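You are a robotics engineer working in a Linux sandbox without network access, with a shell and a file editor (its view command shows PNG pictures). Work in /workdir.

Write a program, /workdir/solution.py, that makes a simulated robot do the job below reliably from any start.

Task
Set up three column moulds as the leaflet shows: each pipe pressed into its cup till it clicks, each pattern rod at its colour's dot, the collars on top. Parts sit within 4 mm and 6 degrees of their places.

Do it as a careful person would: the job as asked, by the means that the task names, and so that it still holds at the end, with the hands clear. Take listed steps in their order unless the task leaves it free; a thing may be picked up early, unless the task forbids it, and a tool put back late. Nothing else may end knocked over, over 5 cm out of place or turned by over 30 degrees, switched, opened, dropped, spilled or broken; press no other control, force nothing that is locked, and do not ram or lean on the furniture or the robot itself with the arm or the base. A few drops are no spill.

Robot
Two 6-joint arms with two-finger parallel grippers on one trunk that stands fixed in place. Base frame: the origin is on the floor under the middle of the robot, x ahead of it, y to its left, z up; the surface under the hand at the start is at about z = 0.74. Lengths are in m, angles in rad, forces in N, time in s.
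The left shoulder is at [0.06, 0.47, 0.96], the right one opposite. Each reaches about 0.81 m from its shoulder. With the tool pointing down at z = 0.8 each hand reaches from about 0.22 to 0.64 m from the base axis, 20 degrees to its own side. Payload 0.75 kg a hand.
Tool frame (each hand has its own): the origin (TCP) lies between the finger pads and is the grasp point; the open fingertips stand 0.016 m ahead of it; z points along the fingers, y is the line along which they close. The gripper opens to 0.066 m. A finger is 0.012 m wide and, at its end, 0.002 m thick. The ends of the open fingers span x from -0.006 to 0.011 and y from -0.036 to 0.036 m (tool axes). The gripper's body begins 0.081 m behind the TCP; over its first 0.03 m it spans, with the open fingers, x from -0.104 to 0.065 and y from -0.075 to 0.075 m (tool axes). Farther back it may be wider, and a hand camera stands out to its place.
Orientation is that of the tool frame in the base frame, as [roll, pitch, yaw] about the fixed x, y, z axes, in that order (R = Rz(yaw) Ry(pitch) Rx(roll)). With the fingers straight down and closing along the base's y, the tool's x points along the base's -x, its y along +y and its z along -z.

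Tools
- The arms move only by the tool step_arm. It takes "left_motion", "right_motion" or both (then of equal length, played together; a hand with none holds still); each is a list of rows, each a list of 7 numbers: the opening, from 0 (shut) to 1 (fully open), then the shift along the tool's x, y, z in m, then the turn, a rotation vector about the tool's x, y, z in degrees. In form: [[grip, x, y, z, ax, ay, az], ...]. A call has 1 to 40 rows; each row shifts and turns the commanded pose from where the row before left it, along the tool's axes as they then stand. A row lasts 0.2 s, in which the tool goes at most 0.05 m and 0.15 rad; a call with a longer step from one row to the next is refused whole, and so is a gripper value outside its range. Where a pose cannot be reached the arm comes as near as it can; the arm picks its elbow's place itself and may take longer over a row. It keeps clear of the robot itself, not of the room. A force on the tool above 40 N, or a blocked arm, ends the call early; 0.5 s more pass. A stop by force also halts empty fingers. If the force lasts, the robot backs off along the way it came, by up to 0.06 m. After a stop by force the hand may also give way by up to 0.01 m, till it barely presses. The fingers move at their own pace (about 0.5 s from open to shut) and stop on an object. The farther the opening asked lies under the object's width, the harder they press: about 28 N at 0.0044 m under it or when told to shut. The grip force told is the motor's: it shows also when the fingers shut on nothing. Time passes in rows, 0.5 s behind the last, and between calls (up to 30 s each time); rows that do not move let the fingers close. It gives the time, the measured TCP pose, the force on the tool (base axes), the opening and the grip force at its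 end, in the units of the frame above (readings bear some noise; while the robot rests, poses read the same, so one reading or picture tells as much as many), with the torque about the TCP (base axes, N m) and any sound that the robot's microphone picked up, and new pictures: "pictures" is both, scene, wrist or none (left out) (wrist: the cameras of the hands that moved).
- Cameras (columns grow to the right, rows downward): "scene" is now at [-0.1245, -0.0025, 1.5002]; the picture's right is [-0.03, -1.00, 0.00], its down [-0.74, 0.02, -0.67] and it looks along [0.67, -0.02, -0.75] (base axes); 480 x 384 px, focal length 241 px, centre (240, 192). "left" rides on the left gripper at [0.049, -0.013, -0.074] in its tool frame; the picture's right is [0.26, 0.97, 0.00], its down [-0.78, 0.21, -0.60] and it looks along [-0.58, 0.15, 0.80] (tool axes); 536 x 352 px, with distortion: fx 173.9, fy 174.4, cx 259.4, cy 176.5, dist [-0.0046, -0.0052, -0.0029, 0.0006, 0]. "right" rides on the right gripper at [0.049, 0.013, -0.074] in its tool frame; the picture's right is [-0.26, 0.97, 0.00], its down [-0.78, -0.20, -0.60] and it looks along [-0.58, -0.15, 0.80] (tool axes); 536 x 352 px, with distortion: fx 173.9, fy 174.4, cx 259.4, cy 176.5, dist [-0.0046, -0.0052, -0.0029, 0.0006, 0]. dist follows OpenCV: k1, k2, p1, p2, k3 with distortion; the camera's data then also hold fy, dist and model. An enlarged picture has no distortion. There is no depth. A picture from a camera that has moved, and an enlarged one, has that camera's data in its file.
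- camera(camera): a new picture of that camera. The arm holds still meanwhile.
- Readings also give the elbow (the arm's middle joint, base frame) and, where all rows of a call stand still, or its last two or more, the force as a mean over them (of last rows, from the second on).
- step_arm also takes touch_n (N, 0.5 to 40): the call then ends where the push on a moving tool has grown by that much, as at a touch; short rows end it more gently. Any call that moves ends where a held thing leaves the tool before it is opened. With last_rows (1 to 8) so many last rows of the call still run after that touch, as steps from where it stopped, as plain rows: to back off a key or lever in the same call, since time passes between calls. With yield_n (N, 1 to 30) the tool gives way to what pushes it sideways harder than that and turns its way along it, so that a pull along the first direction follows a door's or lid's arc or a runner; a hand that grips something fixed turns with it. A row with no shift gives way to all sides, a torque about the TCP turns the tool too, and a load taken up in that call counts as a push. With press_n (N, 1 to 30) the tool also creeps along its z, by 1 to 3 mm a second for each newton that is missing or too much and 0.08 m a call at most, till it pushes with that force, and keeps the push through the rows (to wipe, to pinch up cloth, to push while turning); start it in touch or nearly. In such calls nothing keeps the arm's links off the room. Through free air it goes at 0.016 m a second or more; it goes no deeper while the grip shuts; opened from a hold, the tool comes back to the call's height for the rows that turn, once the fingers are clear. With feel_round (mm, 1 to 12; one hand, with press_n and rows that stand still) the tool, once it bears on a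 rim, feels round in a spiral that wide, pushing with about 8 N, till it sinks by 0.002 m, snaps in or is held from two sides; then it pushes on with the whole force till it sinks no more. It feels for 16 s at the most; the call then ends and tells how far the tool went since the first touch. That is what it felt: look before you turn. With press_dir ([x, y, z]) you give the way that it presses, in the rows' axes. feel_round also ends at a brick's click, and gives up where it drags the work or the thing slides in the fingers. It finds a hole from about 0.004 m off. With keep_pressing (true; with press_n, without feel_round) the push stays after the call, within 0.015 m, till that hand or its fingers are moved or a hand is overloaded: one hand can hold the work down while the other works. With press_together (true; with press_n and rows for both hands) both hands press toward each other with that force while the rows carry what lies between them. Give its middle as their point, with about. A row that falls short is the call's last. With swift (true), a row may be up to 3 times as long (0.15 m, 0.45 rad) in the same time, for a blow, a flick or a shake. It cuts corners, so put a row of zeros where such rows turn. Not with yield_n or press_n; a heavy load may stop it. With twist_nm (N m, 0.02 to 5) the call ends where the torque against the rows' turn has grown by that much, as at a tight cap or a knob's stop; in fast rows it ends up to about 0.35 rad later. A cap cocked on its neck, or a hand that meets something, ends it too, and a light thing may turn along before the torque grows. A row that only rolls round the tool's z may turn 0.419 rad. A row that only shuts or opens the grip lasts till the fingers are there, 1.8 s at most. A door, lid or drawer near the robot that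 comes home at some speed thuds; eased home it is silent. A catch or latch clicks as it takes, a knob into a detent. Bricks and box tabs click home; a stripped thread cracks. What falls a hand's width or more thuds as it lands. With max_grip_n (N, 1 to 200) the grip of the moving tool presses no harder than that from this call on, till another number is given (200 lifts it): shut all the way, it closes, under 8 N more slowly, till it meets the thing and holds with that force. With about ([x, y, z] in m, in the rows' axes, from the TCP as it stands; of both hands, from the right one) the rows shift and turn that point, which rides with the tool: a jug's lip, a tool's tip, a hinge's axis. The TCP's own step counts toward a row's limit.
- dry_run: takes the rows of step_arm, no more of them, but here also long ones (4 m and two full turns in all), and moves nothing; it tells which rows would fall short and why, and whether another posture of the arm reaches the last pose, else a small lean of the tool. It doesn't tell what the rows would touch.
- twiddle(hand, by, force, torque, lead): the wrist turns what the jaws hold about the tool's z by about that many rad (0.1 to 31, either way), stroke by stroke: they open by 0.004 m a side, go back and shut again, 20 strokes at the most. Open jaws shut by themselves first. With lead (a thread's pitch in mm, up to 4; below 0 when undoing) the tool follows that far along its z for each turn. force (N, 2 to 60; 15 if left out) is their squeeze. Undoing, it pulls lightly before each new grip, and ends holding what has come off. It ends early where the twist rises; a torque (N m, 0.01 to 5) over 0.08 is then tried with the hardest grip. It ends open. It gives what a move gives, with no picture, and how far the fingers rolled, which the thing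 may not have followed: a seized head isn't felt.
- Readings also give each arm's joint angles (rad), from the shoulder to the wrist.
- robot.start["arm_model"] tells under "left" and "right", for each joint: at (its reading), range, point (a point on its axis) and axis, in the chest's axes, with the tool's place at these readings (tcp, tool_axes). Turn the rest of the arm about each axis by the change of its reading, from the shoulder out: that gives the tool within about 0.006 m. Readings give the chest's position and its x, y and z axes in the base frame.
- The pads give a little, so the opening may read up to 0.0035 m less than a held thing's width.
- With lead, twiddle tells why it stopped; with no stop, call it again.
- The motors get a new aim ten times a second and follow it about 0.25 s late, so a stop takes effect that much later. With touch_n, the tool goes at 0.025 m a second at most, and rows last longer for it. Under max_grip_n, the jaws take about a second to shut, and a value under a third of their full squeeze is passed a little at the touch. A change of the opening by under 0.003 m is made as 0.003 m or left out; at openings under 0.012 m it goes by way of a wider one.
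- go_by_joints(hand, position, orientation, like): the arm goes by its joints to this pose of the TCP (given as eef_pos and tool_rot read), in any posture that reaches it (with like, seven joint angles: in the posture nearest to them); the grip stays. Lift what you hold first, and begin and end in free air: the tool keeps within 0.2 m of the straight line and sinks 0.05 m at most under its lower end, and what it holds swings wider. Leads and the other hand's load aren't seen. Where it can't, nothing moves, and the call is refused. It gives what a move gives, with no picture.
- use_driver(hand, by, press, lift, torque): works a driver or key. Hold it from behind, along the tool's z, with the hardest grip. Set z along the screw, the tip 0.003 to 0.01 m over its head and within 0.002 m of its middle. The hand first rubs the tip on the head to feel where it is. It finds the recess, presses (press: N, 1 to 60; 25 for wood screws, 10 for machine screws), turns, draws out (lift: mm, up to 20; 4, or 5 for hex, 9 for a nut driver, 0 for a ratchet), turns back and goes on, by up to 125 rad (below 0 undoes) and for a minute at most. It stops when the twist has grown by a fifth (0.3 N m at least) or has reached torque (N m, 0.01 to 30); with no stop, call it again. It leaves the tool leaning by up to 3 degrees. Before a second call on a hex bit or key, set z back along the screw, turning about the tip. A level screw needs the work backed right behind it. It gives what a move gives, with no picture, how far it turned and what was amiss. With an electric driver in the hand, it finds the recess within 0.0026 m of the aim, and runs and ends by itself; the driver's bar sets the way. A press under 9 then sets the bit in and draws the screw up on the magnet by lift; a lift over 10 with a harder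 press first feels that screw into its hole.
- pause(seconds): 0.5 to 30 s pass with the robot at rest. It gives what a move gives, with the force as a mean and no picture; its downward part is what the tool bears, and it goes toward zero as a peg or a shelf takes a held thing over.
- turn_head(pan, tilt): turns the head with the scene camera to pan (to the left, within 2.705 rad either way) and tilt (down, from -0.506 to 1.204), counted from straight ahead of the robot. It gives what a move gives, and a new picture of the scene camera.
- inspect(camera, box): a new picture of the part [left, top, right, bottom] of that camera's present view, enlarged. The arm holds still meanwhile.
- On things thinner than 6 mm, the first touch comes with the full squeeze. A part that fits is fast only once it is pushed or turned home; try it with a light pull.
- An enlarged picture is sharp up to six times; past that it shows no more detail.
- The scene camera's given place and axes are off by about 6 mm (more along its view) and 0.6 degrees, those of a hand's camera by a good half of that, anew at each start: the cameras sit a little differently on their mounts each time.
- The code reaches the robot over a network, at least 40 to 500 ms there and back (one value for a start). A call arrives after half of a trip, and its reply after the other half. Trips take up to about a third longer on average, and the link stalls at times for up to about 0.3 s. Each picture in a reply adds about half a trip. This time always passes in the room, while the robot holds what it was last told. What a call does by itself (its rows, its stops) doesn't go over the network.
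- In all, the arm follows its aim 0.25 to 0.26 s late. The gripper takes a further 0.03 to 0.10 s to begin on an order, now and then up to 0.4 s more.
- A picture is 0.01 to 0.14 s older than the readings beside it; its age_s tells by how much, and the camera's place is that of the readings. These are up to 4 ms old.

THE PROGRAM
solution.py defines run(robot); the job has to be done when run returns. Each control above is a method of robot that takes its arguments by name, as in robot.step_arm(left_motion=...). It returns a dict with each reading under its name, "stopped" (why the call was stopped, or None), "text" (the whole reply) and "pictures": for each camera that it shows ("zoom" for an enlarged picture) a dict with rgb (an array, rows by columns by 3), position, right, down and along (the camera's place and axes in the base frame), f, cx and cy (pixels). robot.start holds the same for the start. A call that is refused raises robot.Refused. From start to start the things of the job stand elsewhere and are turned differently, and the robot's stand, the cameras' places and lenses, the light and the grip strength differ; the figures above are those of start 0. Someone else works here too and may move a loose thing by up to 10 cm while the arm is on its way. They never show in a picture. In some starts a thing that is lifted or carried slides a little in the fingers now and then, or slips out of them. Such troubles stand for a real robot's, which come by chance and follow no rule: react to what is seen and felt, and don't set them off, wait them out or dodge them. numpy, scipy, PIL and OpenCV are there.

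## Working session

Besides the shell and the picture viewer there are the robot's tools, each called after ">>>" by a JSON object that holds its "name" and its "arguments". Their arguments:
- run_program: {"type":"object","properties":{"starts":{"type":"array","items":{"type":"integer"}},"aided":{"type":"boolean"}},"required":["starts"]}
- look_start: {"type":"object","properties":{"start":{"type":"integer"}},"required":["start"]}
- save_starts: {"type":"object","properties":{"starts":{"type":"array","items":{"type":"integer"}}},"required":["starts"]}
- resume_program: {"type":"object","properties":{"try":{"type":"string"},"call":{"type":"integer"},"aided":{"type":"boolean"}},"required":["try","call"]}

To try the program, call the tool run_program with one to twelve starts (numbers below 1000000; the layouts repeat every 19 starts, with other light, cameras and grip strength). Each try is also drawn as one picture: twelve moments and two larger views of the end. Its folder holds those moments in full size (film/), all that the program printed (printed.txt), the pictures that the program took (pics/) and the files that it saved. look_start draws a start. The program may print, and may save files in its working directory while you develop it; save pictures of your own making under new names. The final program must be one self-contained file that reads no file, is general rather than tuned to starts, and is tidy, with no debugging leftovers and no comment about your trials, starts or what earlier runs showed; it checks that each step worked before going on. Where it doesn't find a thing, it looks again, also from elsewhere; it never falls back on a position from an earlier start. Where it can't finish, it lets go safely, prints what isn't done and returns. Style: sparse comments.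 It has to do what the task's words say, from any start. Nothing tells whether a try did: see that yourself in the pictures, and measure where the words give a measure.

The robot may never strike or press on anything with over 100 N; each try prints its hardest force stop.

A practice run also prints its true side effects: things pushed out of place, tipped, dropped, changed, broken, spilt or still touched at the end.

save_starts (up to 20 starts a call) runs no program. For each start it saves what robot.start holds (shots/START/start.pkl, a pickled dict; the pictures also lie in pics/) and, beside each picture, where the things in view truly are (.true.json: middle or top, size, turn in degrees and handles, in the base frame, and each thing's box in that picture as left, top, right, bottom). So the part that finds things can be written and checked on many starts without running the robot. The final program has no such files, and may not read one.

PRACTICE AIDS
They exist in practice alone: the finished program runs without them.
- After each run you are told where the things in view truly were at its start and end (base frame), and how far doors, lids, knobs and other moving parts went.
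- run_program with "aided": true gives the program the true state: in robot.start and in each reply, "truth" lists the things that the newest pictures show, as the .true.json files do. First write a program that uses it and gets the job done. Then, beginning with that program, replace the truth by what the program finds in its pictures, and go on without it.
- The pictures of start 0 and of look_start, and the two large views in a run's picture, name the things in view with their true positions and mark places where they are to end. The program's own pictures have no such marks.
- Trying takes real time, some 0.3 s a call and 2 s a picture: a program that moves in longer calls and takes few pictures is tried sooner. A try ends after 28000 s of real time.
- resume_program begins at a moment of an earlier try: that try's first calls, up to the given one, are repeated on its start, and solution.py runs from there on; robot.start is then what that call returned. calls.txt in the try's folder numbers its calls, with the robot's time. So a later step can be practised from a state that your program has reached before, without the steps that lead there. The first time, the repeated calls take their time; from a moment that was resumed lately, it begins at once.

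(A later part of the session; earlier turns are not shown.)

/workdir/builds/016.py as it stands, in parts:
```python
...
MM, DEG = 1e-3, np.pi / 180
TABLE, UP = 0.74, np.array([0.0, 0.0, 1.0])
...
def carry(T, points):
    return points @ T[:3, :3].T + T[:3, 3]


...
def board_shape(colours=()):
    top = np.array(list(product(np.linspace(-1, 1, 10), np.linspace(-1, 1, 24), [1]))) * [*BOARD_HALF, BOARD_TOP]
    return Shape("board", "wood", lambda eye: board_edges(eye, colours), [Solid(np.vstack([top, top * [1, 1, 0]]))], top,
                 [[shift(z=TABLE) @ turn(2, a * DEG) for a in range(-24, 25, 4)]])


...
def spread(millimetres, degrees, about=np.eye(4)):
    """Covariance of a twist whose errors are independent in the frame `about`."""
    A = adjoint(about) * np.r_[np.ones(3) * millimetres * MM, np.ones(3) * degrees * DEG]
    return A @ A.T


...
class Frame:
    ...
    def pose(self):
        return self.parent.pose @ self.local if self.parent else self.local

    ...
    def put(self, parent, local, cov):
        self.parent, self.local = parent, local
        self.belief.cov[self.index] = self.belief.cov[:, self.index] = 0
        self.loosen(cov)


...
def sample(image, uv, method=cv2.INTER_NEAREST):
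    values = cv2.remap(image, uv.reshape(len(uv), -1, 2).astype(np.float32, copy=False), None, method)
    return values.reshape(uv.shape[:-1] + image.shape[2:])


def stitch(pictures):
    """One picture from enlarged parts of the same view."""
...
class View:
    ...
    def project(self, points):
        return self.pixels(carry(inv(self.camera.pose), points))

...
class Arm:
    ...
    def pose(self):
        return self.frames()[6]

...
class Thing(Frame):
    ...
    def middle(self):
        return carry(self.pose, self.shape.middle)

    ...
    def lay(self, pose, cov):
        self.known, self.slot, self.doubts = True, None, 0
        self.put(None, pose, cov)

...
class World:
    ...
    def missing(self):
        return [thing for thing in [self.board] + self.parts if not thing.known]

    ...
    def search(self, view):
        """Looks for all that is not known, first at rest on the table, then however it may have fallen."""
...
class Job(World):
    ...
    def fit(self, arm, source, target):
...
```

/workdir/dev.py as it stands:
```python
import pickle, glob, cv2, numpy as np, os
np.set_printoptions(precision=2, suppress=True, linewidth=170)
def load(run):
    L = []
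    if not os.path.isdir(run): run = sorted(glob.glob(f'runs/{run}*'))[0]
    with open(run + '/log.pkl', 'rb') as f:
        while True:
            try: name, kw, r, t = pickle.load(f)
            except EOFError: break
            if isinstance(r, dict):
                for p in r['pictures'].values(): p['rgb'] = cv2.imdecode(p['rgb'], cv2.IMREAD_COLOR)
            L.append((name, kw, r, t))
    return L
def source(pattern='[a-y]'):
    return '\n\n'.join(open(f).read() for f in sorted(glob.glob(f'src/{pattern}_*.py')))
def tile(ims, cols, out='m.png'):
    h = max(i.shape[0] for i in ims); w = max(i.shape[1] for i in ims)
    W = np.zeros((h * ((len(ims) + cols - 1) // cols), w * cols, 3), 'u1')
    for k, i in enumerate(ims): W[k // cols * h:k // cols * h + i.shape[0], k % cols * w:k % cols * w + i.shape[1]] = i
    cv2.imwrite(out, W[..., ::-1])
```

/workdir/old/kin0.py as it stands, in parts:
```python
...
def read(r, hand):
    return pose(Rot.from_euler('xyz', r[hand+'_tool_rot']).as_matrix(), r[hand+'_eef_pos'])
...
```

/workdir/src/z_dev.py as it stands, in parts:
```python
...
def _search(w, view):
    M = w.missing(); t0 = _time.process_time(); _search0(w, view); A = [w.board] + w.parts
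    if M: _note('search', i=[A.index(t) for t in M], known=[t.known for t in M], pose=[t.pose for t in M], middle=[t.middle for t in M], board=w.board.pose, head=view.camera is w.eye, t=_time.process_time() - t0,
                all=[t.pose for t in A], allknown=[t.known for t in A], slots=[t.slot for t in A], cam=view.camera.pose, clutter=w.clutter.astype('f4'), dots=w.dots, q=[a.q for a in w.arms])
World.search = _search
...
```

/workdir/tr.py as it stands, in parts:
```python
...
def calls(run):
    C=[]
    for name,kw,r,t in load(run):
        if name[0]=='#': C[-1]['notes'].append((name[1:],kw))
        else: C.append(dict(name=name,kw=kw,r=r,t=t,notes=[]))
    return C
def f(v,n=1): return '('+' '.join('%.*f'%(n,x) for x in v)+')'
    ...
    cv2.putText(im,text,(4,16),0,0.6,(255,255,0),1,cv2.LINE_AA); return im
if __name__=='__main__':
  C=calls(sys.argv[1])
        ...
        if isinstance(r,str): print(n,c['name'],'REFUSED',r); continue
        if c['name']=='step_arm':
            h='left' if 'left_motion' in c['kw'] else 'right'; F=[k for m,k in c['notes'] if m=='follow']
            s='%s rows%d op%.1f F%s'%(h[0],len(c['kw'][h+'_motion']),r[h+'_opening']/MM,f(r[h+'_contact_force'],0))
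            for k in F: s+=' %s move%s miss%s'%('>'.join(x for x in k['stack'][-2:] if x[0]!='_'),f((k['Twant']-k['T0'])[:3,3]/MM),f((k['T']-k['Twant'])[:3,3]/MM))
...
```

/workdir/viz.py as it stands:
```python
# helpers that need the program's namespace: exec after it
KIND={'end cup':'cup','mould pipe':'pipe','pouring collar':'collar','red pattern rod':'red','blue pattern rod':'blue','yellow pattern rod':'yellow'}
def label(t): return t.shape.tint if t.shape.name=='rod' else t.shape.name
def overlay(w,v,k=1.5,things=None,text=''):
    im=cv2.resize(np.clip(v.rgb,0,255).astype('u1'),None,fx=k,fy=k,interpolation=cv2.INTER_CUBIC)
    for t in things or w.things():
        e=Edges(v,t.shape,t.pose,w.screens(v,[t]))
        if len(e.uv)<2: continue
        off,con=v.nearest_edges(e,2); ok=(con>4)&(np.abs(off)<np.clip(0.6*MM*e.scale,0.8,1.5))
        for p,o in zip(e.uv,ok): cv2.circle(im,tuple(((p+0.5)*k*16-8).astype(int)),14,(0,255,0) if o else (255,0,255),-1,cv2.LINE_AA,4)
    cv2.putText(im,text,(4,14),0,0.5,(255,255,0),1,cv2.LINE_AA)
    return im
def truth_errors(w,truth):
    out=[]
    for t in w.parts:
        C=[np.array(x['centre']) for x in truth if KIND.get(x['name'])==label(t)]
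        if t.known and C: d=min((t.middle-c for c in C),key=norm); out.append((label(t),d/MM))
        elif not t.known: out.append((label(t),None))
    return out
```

View /workdir/m.png

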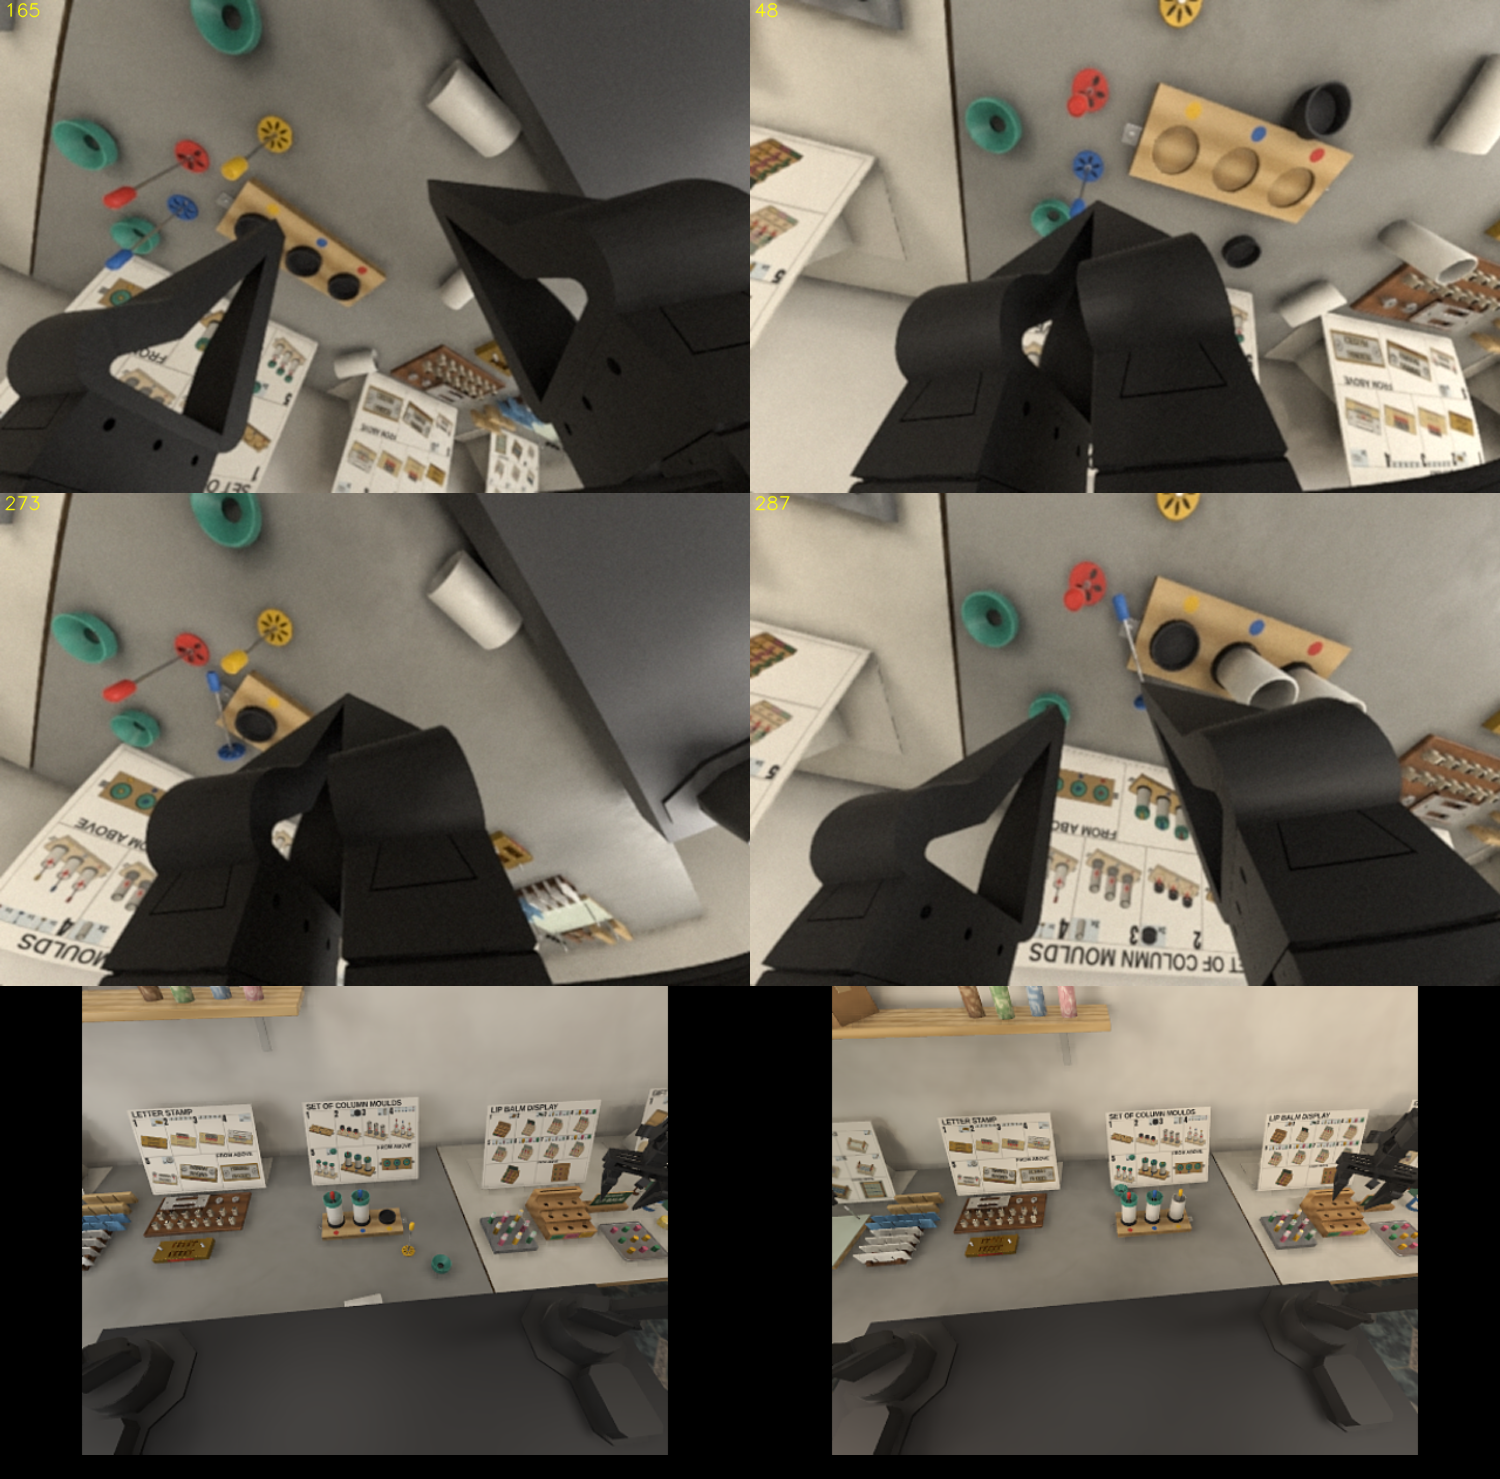

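```bash
cd /workdir && cat > t_plat.py <<'E'
from tr import *
import types
exec(source('[a-g]'))
ims=[]
for run,ns in (('016_start18',(165,273)),):
  C=calls(run)
  for n in ns:
    c=C[n]; p=list(c['r']['pictures'].values())[0]; k=[k for m,k in c['notes'] if m=='search'][0]; v=View(p,types.SimpleNamespace(pose=k['cam']))
    g=cv2.GaussianBlur(v.rgb.mean(2),(0,0),0.8); ys=np.linspace(-0.09,0.03,40)
    xs=np.arange(0.1,0.26,0.001); prof=[np.median(sample(g,v.project(np.c_[np.full(40,x),ys,np.full(40,TABLE)]),cv2.INTER_LINEAR)) for x in xs]
    d=np.diff(prof); print(n,'eye',k['cam'][:3,3]/MM,[(round(xs[i]/MM),round(d[i],1)) for i in range(1,len(d)-1) if abs(d[i])>0.8 and abs(d[i])>=max(abs(d[i-1]),abs(d[i+1]))])
for run in ('016_start18','016_start3','016_start0','016_start6'):
    C=calls(run); k=[k for c in C for m,k in c['notes'] if m=='search' and k['head']][1]; p=C[1]['r']['pictures']['scene']; v=View(p,types.SimpleNamespace(pose=k['cam'])); g=v.rgb.mean(2); out=[]
    for y0 in (-0.25,0.2):
        ys=y0+np.linspace(-0.04,0.04,20); xs=np.arange(0.15,0.3,0.001); prof=[np.median(sample(g,v.project(np.c_[np.full(20,x),ys,np.full(20,TABLE)]),cv2.INTER_LINEAR)) for x in xs]; out.append(round(xs[np.argmax(np.diff(prof))]/MM))
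    print(run,'eye',k['cam'][:3,3]/MM,out)
E
OMP_NUM_THREADS=1 python3 t_plat.py
```

```text
165 eye [ 256.   -131.53 1077.46] [(141, np.float32(-6.1)), (151, np.float32(-1.0)), (165, np.float32(-6.5)), (169, np.float32(6.8)), (173, np.float32(7.4)), (176, np.float32(7.5)), (182, np.float32(9.2)), (193, np.float32(3.5)), (199, np.float32(0.9)), (207, np.float32(-1.3)), (210, np.float32(-2.5)), (214, np.float32(-3.4)), (221, np.float32(-11.3)), (225, np.float32(-6.7)), (228, np.float32(-4.4)), (232, np.float32(-2.0)), (234, np.float32(2.3)), (237, np.float32(2.3)), (241, np.float32(2.0)), (244, np.float32(1.0))]
273 eye [ 255.48 -132.39 1076.67] [(141, np.float32(-5.8)), (164, np.float32(-6.9)), (169, np.float32(6.2)), (173, np.float32(9.3)), (182, np.float32(10.2)), (191, np.float32(4.6)), (196, np.float32(1.5)), (206, np.float32(-2.3)), (211, np.float32(-3.2)), (213, np.float32(-3.5)), (220, np.float32(-11.7)), (225, np.float32(-8.5)), (229, np.float32(-1.0)), (234, np.float32(2.8)), (238, np.float32(1.5)), (240, np.float32(1.5)), (244, np.float32(1.2))]
016_start18 eye [-127.34   -8.92 1501.31] [214, 216]
016_start3 eye [-129.51   -7.27 1496.83] [208, 211]
016_start0 eye [-125.21   -7.19 1497.78] [224, 228]
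016_start6 eye [-118.69  -12.04 1498.22] [223, 222]
```

```bash
cd /workdir && cat > t_re.py <<'E'
"""t_re.py RUN n [n..] : repeat a logged search offline"""
from tr import *
import types,time
exec(source('[a-g]')); exec(open('viz.py').read())
def rebuild(C,n):
    k=[k for m,k in C[n]['notes'] if m=='search'][0]; w=World(types.SimpleNamespace(start=C[0]['r'])); A=[w.board]+w.parts
    for i,(t,p,kn,s) in enumerate(zip(A,k['all'],k['allknown'],k['slots'])):
        if kn and i not in k['i']: t.lay(p,spread(0.7,0.5)); t.slot=s
    w.dots=k['dots']; w.board.shape=board_shape(w.dots); w.clutter=k['clutter']
    for a,q in zip(w.arms,k['q']): a.q=q
    if k['head']:
        m=n
        while C[m-1]['name']=='inspect' and C[m-1]['r']['pictures']['zoom']['f']<1000: m-=1
        w.head.local=k['cam']; w.eye.put(w.head,np.eye(4),spread(0.5,0.03)); v=View(stitch([C[j]['r']['pictures']['zoom'] for j in range(m,n+1)]),w.eye)
    else:
        name=C[n]['kw']['camera']; a=w.arms[name=='right']; a.opening=[c for c in C[:n] if c['name']=='step_arm'][-1]['r'][name+'_opening']
        a.base.put(None,k['cam']@inv(a.camera.pose)@a.base.pose,spread(1,0.1)); w.belief.cov[a.index]*=0.01; w.belief.cov[:,a.index]*=0.01; v=View(C[n]['r']['pictures'][name],a.camera)
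    return w,v,k
if __name__=='__main__':
  ims=[]
  for arg in sys.argv[1:]:
    run,ns=arg.split(':'); C=calls(run)
    for n in map(int,ns.split(',')):
        w,v,k=rebuild(C,n); M=w.missing(); log=[]
        cred=World.is_credible
        def ic(w,view,mask,shape,fit): r=cred(w,view,mask,shape,fit); log.append((fit.quality,'%s%s %d° q%.2f s%.2f !%.1f %s'%(shape.name[0],f(carry(inv(w.board.pose)@fit.pose,shape.middle)/MM,0),np.degrees(np.arccos(np.clip(fit.pose[2,2],-1,1))),fit.quality,fit.share,fit.surprise,'ok' if r else 'NO'))); return r
        World.is_credible=ic; t0=time.time(); w.search(v); World.is_credible=cred
        print(run,n,'t%.0f'%(time.time()-t0),[(label(t),t.known) for t in M],'|',' | '.join(s for q,s in sorted(log)[::-1][:5]))
        im=overlay(w,v,1.5 if k['head'] else 1.4,[t for t in M if t.known] or [w.board],f'{n}')
        if k['head']: c=(v.project(w.board.middle[None]-[0.04,0,0])[0]*1.5).astype(int); im=im[max(c[1]-260,0):c[1]+230,max(c[0]-375,0):c[0]+375]
        ims.append(im)
  tile(ims,2)
E
OMP_NUM_THREADS=1 python3 t_re.py 016_start18:44,271,273 016_start6:358,445,469 | cut -c1-400
```

```text
016_start18 44 t3 [('cup', False)] | c(-5 -86 21) 4° q0.86 s0.64 !2.4 NO | c(-5 -86 21) 4° q0.86 s0.64 !2.4 NO | c(-5 0 22) 3° q0.85 s0.64 !2.3 NO | c(-3 87 20) 4° q0.81 s0.62 !2.2 NO | c(-69 54 8) 21° q0.72 s1.00 !4.1 NO
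016_start18 271 t20 [('blue', False), ('pipe', False)] | r(36 -133 17) 90° q1.00 s0.84 !1.3 NO
016_start18 273 t7 [('blue', True), ('pipe', True)] | r(143 -48 10) 96° q0.96 s0.50 !1.5 ok | p(-306 16 26) 90° q0.95 s1.00 !1.3 ok | p(-306 16 26) 89° q0.95 s1.00 !1.3 ok
016_start6 358 t4 [('blue', False)] | 
016_start6 445 t5 [('collar', False)] | 
016_start6 469 t6 [('collar', True)] | c(80 18 28) 89° q0.80 s0.42 !2.1 ok
```

View /workdir/m.png

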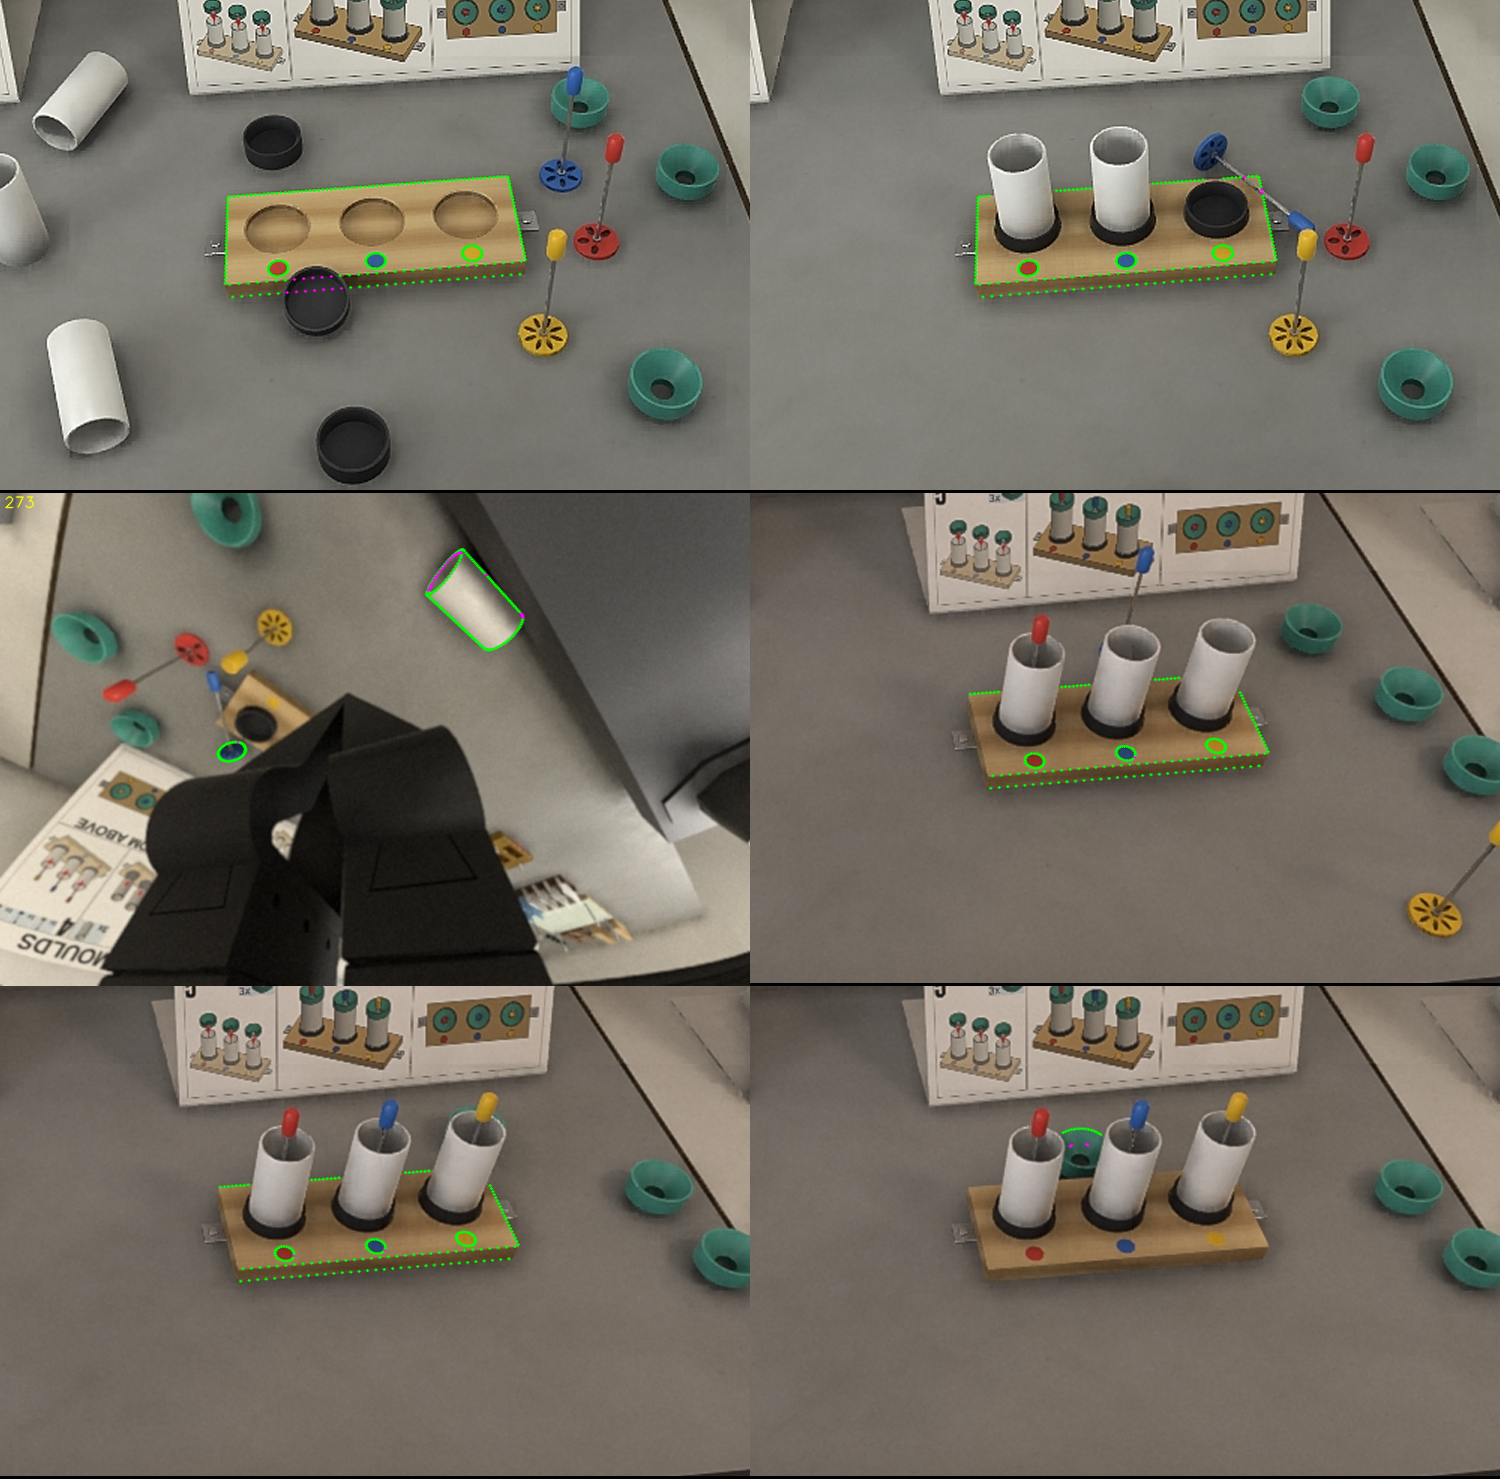

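```bash
cd /workdir; ls; wc -l src/*
```

```text
ba.py
ba0.pkl
build.py
builds
cache
cal.py
crop.py
dev.py
ed.py
fing.py
fing2.py
lay.py
lay2.py
m.png
m0.png
m12.png
m16.png
m2.png
m5.png
m6.png
mont.py
o1.txt
o2.txt
old
pics
plot.py
rep.py
rp.py
runs
shots
solution.py
src
src_v10
src_v13
start0
t.py
t1.txt
t_col.py
t_cov.py
t_ent.py
t_fly.py
t_fp.py
t_lag.py
t_miss.py
t_none.py
t_plan.py
t_plat.py
t_re.py
t_relay.py
t_rim.py
t_survey.py
t_trk.py
tr.py
viz.py
x_drop.py
x_flip.py
  155 src/a_geometry.py
  171 src/b_shapes.py
   62 src/c_belief.py
  182 src/d_vision.py
  144 src/e_arm.py
  209 src/f_world.py
  206 src/g_plan.py
  393 src/h_job.py
   63 src/z_dev.py
 1585 total
```

```bash
cd /workdir; cat src/a_geometry.py src/b_shapes.py src/c_belief.py
```

```text
"""Sets up three column moulds: cups into the board, pipes into the cups, rods by colour, collars on top."""
from contextlib import suppress
from functools import lru_cache
from itertools import permutations, product

import cv2
import numpy as np
from numpy.linalg import inv, norm
from scipy.spatial import ConvexHull, cKDTree
from scipy.spatial.transform import Rotation

MM, DEG = 1e-3, np.pi / 180
TABLE, UP = 0.74, np.array([0.0, 0.0, 1.0])


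class Setback(Exception):
    """A step did not work out and has to be planned anew."""


# ---------------------------------------------------------------- geometry

def turn(axis, by):
    i, j = (axis + 1) % 3, (axis + 2) % 3
    T = np.zeros(np.shape(by) + (4, 4))
    T[..., axis, axis] = T[..., 3, 3] = 1
    T[..., i, i] = T[..., j, j] = np.cos(by)
    T[..., j, i] = np.sin(by)
    T[..., i, j] = -np.sin(by)
    return T


def shift(x=0.0, y=0.0, z=0.0):
    T = np.eye(4)
    T[:3, 3] = x, y, z
    return T


def twist(d):
    T = shift(*d[:3])
    T[:3, :3] = Rotation.from_rotvec(d[3:]).as_matrix()
    return T


def untwist(T):
    return np.r_[T[:3, 3], Rotation.from_matrix(T[:3, :3]).as_rotvec()]


def cross(a, b):
    return a[..., [1, 2, 0]] * b[..., [2, 0, 1]] - a[..., [2, 0, 1]] * b[..., [1, 2, 0]]


def adjoint(T):
    A = np.zeros((6, 6))
    A[:3, :3] = A[3:, 3:] = T[:3, :3]
    A[:3, 3:] = cross(T[:3, 3], T[:3, :3].T).T
    return A


def carry(T, points):
    return points @ T[:3, :3].T + T[:3, 3]


def unit(v):
    return v / (norm(v, axis=-1, keepdims=True) + 1e-12)


def angle(a, b):
    return np.arctan2(norm(cross(a, b)), a @ b)


@lru_cache(None)
def circle(count):
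    a = (np.arange(count) + 0.5) * 2 * np.pi / count
    return np.c_[np.cos(a), np.sin(a), 0 * a]


class Solid:
    """A convex body, given by its corners."""

    def __init__(self, corners):
        self.corners = np.array(corners, float)
        self.hull = ConvexHull(self.corners)
        self.planes = np.unique(self.hull.equations.round(7), axis=0)

    def outline(self, eye):
        front = self.hull.equations @ [*eye, 1] > 0
        faces, sides = np.nonzero(front[:, None] & ~front[self.hull.neighbors])
        return [self.corners[np.delete(self.hull.simplices[face], side)] for face, side in zip(faces, sides)]

    def distance(self, points):
        return (self.planes[:, :3] @ points.T + self.planes[:, 3:]).max(0)

    def hides(self, eye, points, margin):
        near = self.planes[:, :3] @ eye[:, None] + self.planes[:, 3:] - margin
        far = self.planes[:, :3] @ points.T + self.planes[:, 3:] - margin
        crossing = near / np.where(near == far, 1e-12, near - far)
        enter = np.where(near > 0, np.where(far > 0, 2, crossing), 0).max(0)
        leave = np.where((near <= 0) & (far > 0), crossing, 1).min(0)
        return enter < leave


def loft(*sections):
    """A solid through rectangles (z, x range, y range) in mm."""
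    return Solid([(x * MM, y * MM, z * MM) for z, xs, ys in sections for x in xs for y in ys])


def block(xs, ys, zs):
    return loft(*[(z, xs, ys) for z in zs])


def drum(radius, low, high):
    return Solid(np.vstack([circle(16) * radius * 1.01 + [0, 0, z] for z in (low, high)]))


# ---------------------------------------------------------------- kinematics

AXES = (2, 1, 1, 2, 1, 2)
OFFSETS = ((0, 0, 0), (0, 0, 0), (0.0596, 0, 0.3), (0, 0, 0.3), (0, 0, 0), (0, 0, 0))
UPPER_ARM, FOREARM, HAND = np.hypot(0.0596, 0.3), 0.3, 0.2
KINK = np.arctan2(0.0596, 0.3)
LOW = np.array([-2.0, -1.5, 0.375, -2.9, 0.25, -2.95])
HIGH = np.array([2.0, 1.19, 2.75, 2.9, 2.1, 2.95])


def links(q):
    """The frames of the six joints and the tool, seen from the shoulder."""
    frames = [np.eye(4)]
    for axis, offset, by in zip(AXES, OFFSETS, q):
        frames.append(frames[-1] @ shift(*offset) @ turn(axis, by))
    return np.array(frames[1:] + [frames[-1] @ shift(z=HAND)])


def joint_motions(frames, point):
    """What each joint does to a point that rides with the tool: 6 x 6, shift over turn."""
    axes = frames[np.arange(6), :3, AXES]
    return np.vstack([cross(axes, point - frames[:6, :3, 3]).T, axes.T])


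def solve_joints(T):
    """Joint angles, elbow up, for tool poses seen from the shoulder; out of reach the elbow is past its limit."""
    wrist = T[..., :3, 3] - HAND * T[..., :3, 2]
    out, up = np.hypot(wrist[..., 0], wrist[..., 1]), wrist[..., 2]
    bend = np.arccos(np.clip((out ** 2 + up ** 2 - UPPER_ARM ** 2 - FOREARM ** 2) / (2 * UPPER_ARM * FOREARM), -1, 0.985))
    pan = np.arctan2(wrist[..., 1], wrist[..., 0])
    lean = np.arctan2(out, up) - np.arctan2(FOREARM * np.sin(bend), UPPER_ARM + FOREARM * np.cos(bend))
    M = turn(1, -lean - bend) @ turn(2, -pan) @ T
    return np.stack([pan, lean - KINK, bend + KINK, np.arctan2(M[..., 1, 2], M[..., 0, 2]),
                     np.arccos(np.clip(M[..., 2, 2], -1, 1)), np.arctan2(M[..., 2, 1], -M[..., 2, 0])], -1)


def weight_torques(frames):
    elbow, wrist, tool = frames[2, :3, 3], frames[3, :3, 3], frames[6]
    masses = ((0.55 * elbow, 0.8, 2), (0.55 * wrist + 0.45 * elbow, 0.75, 3),
              (wrist + 0.09 * tool[:3, 2] - 0.012 * tool[:3, 0], 0.75, 6))
    return sum(-9.81 * mass * joint_motions(frames, at)[2] * (np.arange(6) < joints) for at, mass, joints in masses)
# ---------------------------------------------------------------- shapes

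TINTS = {"dark": (-.58, -.58, -.58), "white": (.4, .5, .77), "teal": (-.81, .5, .31), "wood": (.71, 0, -.71),
         "red": (.81, -.41, -.41), "blue": (-.62, -.15, .77), "yellow": (.5, .3, -.81)}
COLOURS = ("red", "blue", "yellow")
BOARD_HALF, BOARD_TOP = np.array([53, 135]) * MM, 18.5 * MM
SLOTS = np.array([(8, 88), (8, 0), (8, -88)]) * MM
DOTS = np.array([(-39, 88), (-39, 0), (-39, -88)]) * MM


def curve(points, tangents, inside, tint, main=True):
    """Rows of point, tangent, a point on the tinted side, tint, whether it is a sure edge, and the worth of a reversed one."""
    rows = np.empty((len(points), 14))
    rows[:, :3], rows[:, 3:6], rows[:, 6:] = points, tangents, (*inside, *TINTS[tint], main, 0)
    return rows


@lru_cache(None)
def ring(radius, centre, count, tint, main=True, inside=None):
    e = circle(count)
    return curve(radius * e + centre, e[:, [1, 0, 2]] * [-1, 1, 0], centre if inside is None else inside, tint, main)


def segment(a, b, count, inside, tint, main=True):
    a, b = np.array(a), np.array(b)
    return curve(a + np.outer((np.arange(count) + 0.5) / max(count, 1), b - a), unit(b - a), inside, tint, main)


def flanks(eye, radius, low, high, count, tint, main=True):
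    away = np.hypot(*eye[:2])
    if away <= radius:
        return []
    angles = np.arctan2(eye[1], eye[0]) + np.array([1, -1]) * np.arccos(radius / away)
    return [segment((x, y, low), (x, y, high), count, (0, 0, (low + high) / 2), tint, main)
            for x, y in zip(radius * np.cos(angles), radius * np.sin(angles))]


def dome(eye, radius, z, count, tint):
    centre = z * UP
    sight = unit(centre - eye)
    along = unit(UP - sight * sight[2])
    across, a = cross(sight, along), ((np.arange(count) + 0.5) / count - 0.5)[:, None] * np.pi
    return curve(centre + radius * (np.cos(a) * along + np.sin(a) * across), np.cos(a) * across - np.sin(a) * along, centre, tint)


def cylinder(eye, radius, low, high, count, tint):
    curves = flanks(eye, radius, low, high, max(2, int(count * (high - low) / (6.3 * radius))), tint)
    front = circle(count) @ eye > radius
    for z, open_to_view in ((low, eye[2] < low), (high, eye[2] > high)):
        curves.append(ring(radius, (0, 0, z), count, tint, inside=(0, 0, (low + high) / 2))[front != open_to_view])
    return curves


def cup_edges(eye):
    lip = ring(26.7 * MM, (0, 0, 21.8 * MM), 56, "dark")[(circle(56) @ eye > 26 * MM + 0.12 * eye[2]) & (eye[2] > 0.04)]
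    return cylinder(eye, 28.9 * MM, 0, 21.8 * MM, 64, "dark") + [lip]


def pipe_edges(eye):
    outline, bores = np.vstack(cylinder(eye, 25 * MM, 0, 0.1, 56, "white")), []
    # in the hand's shadow the white wall may be darker than what lies behind it
    outline[:, 13] = 0.6
    for z, open_to_view in ((0, eye[2] < 0), (0.1, eye[2] > 0.1)):
        if open_to_view:
            outline[outline[:, 2] == z, 13] = 0
            bores.append(ring(22 * MM, (0, 0, z), 40, "dark", False))
    return [outline] + bores


def collar_edges(eye):
    drums = cylinder(eye, 29 * MM, 9.8 * MM, 28 * MM, 64, "teal"), cylinder(eye, 21.3 * MM, 0.8 * MM, 9.8 * MM, 48, "teal")
    outline = [rows[~other.hides(eye, 2 * rows[:, :3] - eye, 0)] for rows, other in zip(map(np.vstack, drums), COLLAR.solids[::-1])]
    near, far = (9 * MM, 0) if eye[2] > 0 else (0, 9 * MM)
    hole = ring(9.8 * MM, (0, 0, near), 32, "teal") * np.where(np.isin(range(14), (9, 10, 11)), -1, 1)
    far_end, funnel = [norm(eye[:2] + (hole[:, :2] - eye[:2]) * (z - eye[2]) / (near - eye[2]), axis=1) for z in (far, 28 * MM)]
    return outline + [hole[(far_end < 9.8 * MM) & (funnel < 26 * MM)]]


def rod_edges(eye, colour):
    shaft = np.vstack([np.zeros((0, 14))] + flanks(eye, 1.9 * MM, 25 * MM, 108 * MM, 10, "white", False))
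    shaft[:, 13] = 1
    knob = cylinder(eye, 6.8 * MM, 115 * MM, 133.3 * MM, 28, colour)[:-1] + [dome(eye, 7 * MM, 133.3 * MM, 16, colour)]
    return cylinder(eye, 20.9 * MM, 0, 3.8 * MM, 48, colour) + [shaft] + knob


def board_edges(eye, colours):
    curves = [ring(8.9 * MM, (*dot, BOARD_TOP), 24, colour) for dot, colour in zip(DOTS, colours)]
    corners = BOARD_HALF * [(1, 1), (-1, 1), (-1, -1), (1, -1)]
    for a, b in zip(corners, np.roll(corners, 1, 0)):
        middle, count = (a + b) / 2, int(norm(a - b) / 0.004)
        facing = (eye[:2] - middle) @ unit(middle) / norm(eye - [*middle, 0])
        if facing > 0.25:
            curves.append(segment((*a, 0), (*b, 0), count // 2, (0, 0, BOARD_TOP), "wood"))
            curves.append(segment((*a, BOARD_TOP), (*b, BOARD_TOP), count // 2, (0, 0, BOARD_TOP), "white", False))
        else:
            curves.append(segment((*a, BOARD_TOP), (*b, BOARD_TOP), count if facing < 0 else 0, (0, 0, BOARD_TOP), "wood"))
    return curves


def finger_edges(eye, opening):
    rows = []
    for side, solid in FINGERS[:2]:
        move = np.array([0, side * (opening - FULL_OPENING) / 2, 0])
        rows += [segment(a + move, b + move, int(norm(a - b) / 0.0015), solid.corners.mean(0) + move, "dark")
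                 for a, b in solid.outline(eye - move)]
    return [part[part[:, 2] > -0.022] for part in rows]


def skin(radius, low, high):
    rings = [circle(int(radius / 0.002) + 3) * radius + [0, 0, z] for z in np.linspace(low, high, int((high - low) / 0.012) + 2)]
    return np.vstack(rings + [(0, 0, low), (0, 0, high)])


class Shape:
    """What a kind of thing looks like, the room it takes, and the ways it can rest on the table or lean on something."""

    def __init__(self, name, tint, edges, solids, points, rests=(), leans=(), sections=()):
        self.name, self.tint, self.edges, self.solids, self.points = name, tint, edges, solids, points
        self.rests, self.leans, self.sections = rests, list(leans), sections
        self.middle = (points.min(0) + points.max(0)) / 2
        self.size = np.ptp(points, axis=0).max() / 2

    def width(self, z):
        return next(2 * radius for radius, _, high in self.sections if z < high)


def round_shape(name, tint, edges, sections, rests, steepest):
    sections = np.array(sections) * MM
    points = np.vstack([skin(max(radius, 7 * MM), low, high) for radius, low, high in sections])

    def on_table(pitch, step):
        T = turn(1, pitch * DEG) @ shift(z=-sections[:, 2].max() / 2)
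        low = min(T[2, 2] * z + T[2, 3] - radius * abs(T[2, 0]) for radius, *ends in sections for z in ends)
        return [shift(z=TABLE - low) @ turn(2, a * DEG) @ T for a in np.arange(0, 360, step / max(abs(T[2, 0]), 0.01))]

    return Shape(name, tint, edges, [drum(*section) for section in sections], points, [on_table(pitch, 12) for pitch in rests],
                 sum([on_table(pitch, 15) for pitch in range(15, steepest + 1, 15)], []), sections)


def board_shape(colours=()):
    top = np.array(list(product(np.linspace(-1, 1, 10), np.linspace(-1, 1, 24), [1]))) * [*BOARD_HALF, BOARD_TOP]
    return Shape("board", "wood", lambda eye: board_edges(eye, colours), [Solid(np.vstack([top, top * [1, 1, 0]]))], top,
                 [[shift(z=TABLE) @ turn(2, a * DEG) for a in range(-24, 25, 4)]])


CUP = round_shape("cup", "dark", cup_edges, [(29, 0, 22)], [0], 45)
PIPE = round_shape("pipe", "white", pipe_edges, [(25, 0, 100)], [0, 90], 75)
COLLAR = round_shape("collar", "teal", collar_edges, [(21.5, 0, 10), (29, 10, 28)], [0, 90, 180], 165)
RODS = [round_shape("rod", colour, lambda eye, colour=colour: rod_edges(eye, colour),
                    [(21, 0, 4), (2, 4, 115), (7, 115, 140)], [0, 96], 120) for colour in COLOURS]

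RECESS_SHADOW = drum(34 * MM, 10 * MM, 25 * MM)

FULL_OPENING = 0.066
FINGER = [((16, (-1.8, 8), (33, 35)), (-40, (-21.6, 19), (38.3, 60))),
          ((-40, (-21.6, 19), (38.3, 60)), (-48, (-24, 25), (39, 64)), (-58, (-25, 28), (40, 62)), (-75, (-18, 21), (41, 58)))]
FINGERS = [(side, loft(*[(z, xs, side * np.array(ys)) for z, xs, ys in piece])) for piece in FINGER for side in (1, -1)]
HAND_BODY = [block((-35, 28), (-75, 75), (-106, -75)), block((20, 66), (-22, 22), (-96, -72)),
             block((-114, -35), (-22, 22), (-140, -92)), block((-37, 28), (-30, 30), (-215, -106))]
HAND_CORNERS = np.vstack([solid.corners for solid in HAND_BODY])
LINK_BODIES = [(3, block((-40, 40), (-40, 40), (-100, 30))), (2, block((-30, 30), (-30, 30), (-30, 200))),
               (1, loft((0, (-40, 40), (-40, 40)), (300, (-30, 90), (-35, 35))))]


def finger_solids(tool, opening):
    return [(solid, tool @ shift(y=side * (opening - FULL_OPENING) / 2)) for side, solid in FINGERS]


def arm_solids(frames, opening):
    return (finger_solids(frames[6], opening) + [(solid, frames[6]) for solid in HAND_BODY]
            + [(solid, frames[joint]) for joint, solid in LINK_BODIES])
# ---------------------------------------------------------------- one Kalman filter over all poses

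def spread(millimetres, degrees, about=np.eye(4)):
    """Covariance of a twist whose errors are independent in the frame `about`."""
    A = adjoint(about) * np.r_[np.ones(3) * millimetres * MM, np.ones(3) * degrees * DEG]
    return A @ A.T


class Belief:
    def __init__(self):
        self.cov = np.zeros((0, 0))
        self.owners = []

    def claim(self, owner, cov):
        index = slice(len(self.cov), len(self.cov) + len(cov))
        self.cov = np.pad(self.cov, (0, len(cov)))
        self.cov[index, index] = cov
        self.owners.append(owner)
        return index

    def transform(self, index, rows):
        self.cov[index] = rows @ self.cov
        self.cov[:, index] = self.cov @ rows.T

    def update(self, J, information, pull):
        gain = self.cov @ J.T @ inv(np.eye(len(J)) + information @ J @ self.cov @ J.T)
        self.cov -= gain @ information @ J @ self.cov
        self.cov = (self.cov + self.cov.T) / 2
        change = gain @ pull
        for owner in self.owners:
            owner.correct(change[owner.index])


class Frame:
    """An uncertain pose, relative to a parent frame or to the base."""

    def __init__(self, belief, parent, local, cov):
        self.belief, self.parent, self.local = belief, parent, local
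        self.index = belief.claim(self, cov)

    @property
    def pose(self):
        return self.parent.pose @ self.local if self.parent else self.local

    def correct(self, change):
        self.local = self.local @ twist(change)

    def jacobian(self):
        J = self.parent.jacobian() if self.parent else np.zeros((6, len(self.belief.cov)))
        J[:, self.index] += adjoint(self.pose)
        return J

    def jacobian_from(self, other):
        return adjoint(inv(self.pose)) @ (self.jacobian() - (other.jacobian() if other else 0))

    def loosen(self, cov):
        self.belief.cov[self.index, self.index] += cov

    def put(self, parent, local, cov):
        self.parent, self.local = parent, local
        self.belief.cov[self.index] = self.belief.cov[:, self.index] = 0
        self.loosen(cov)
```

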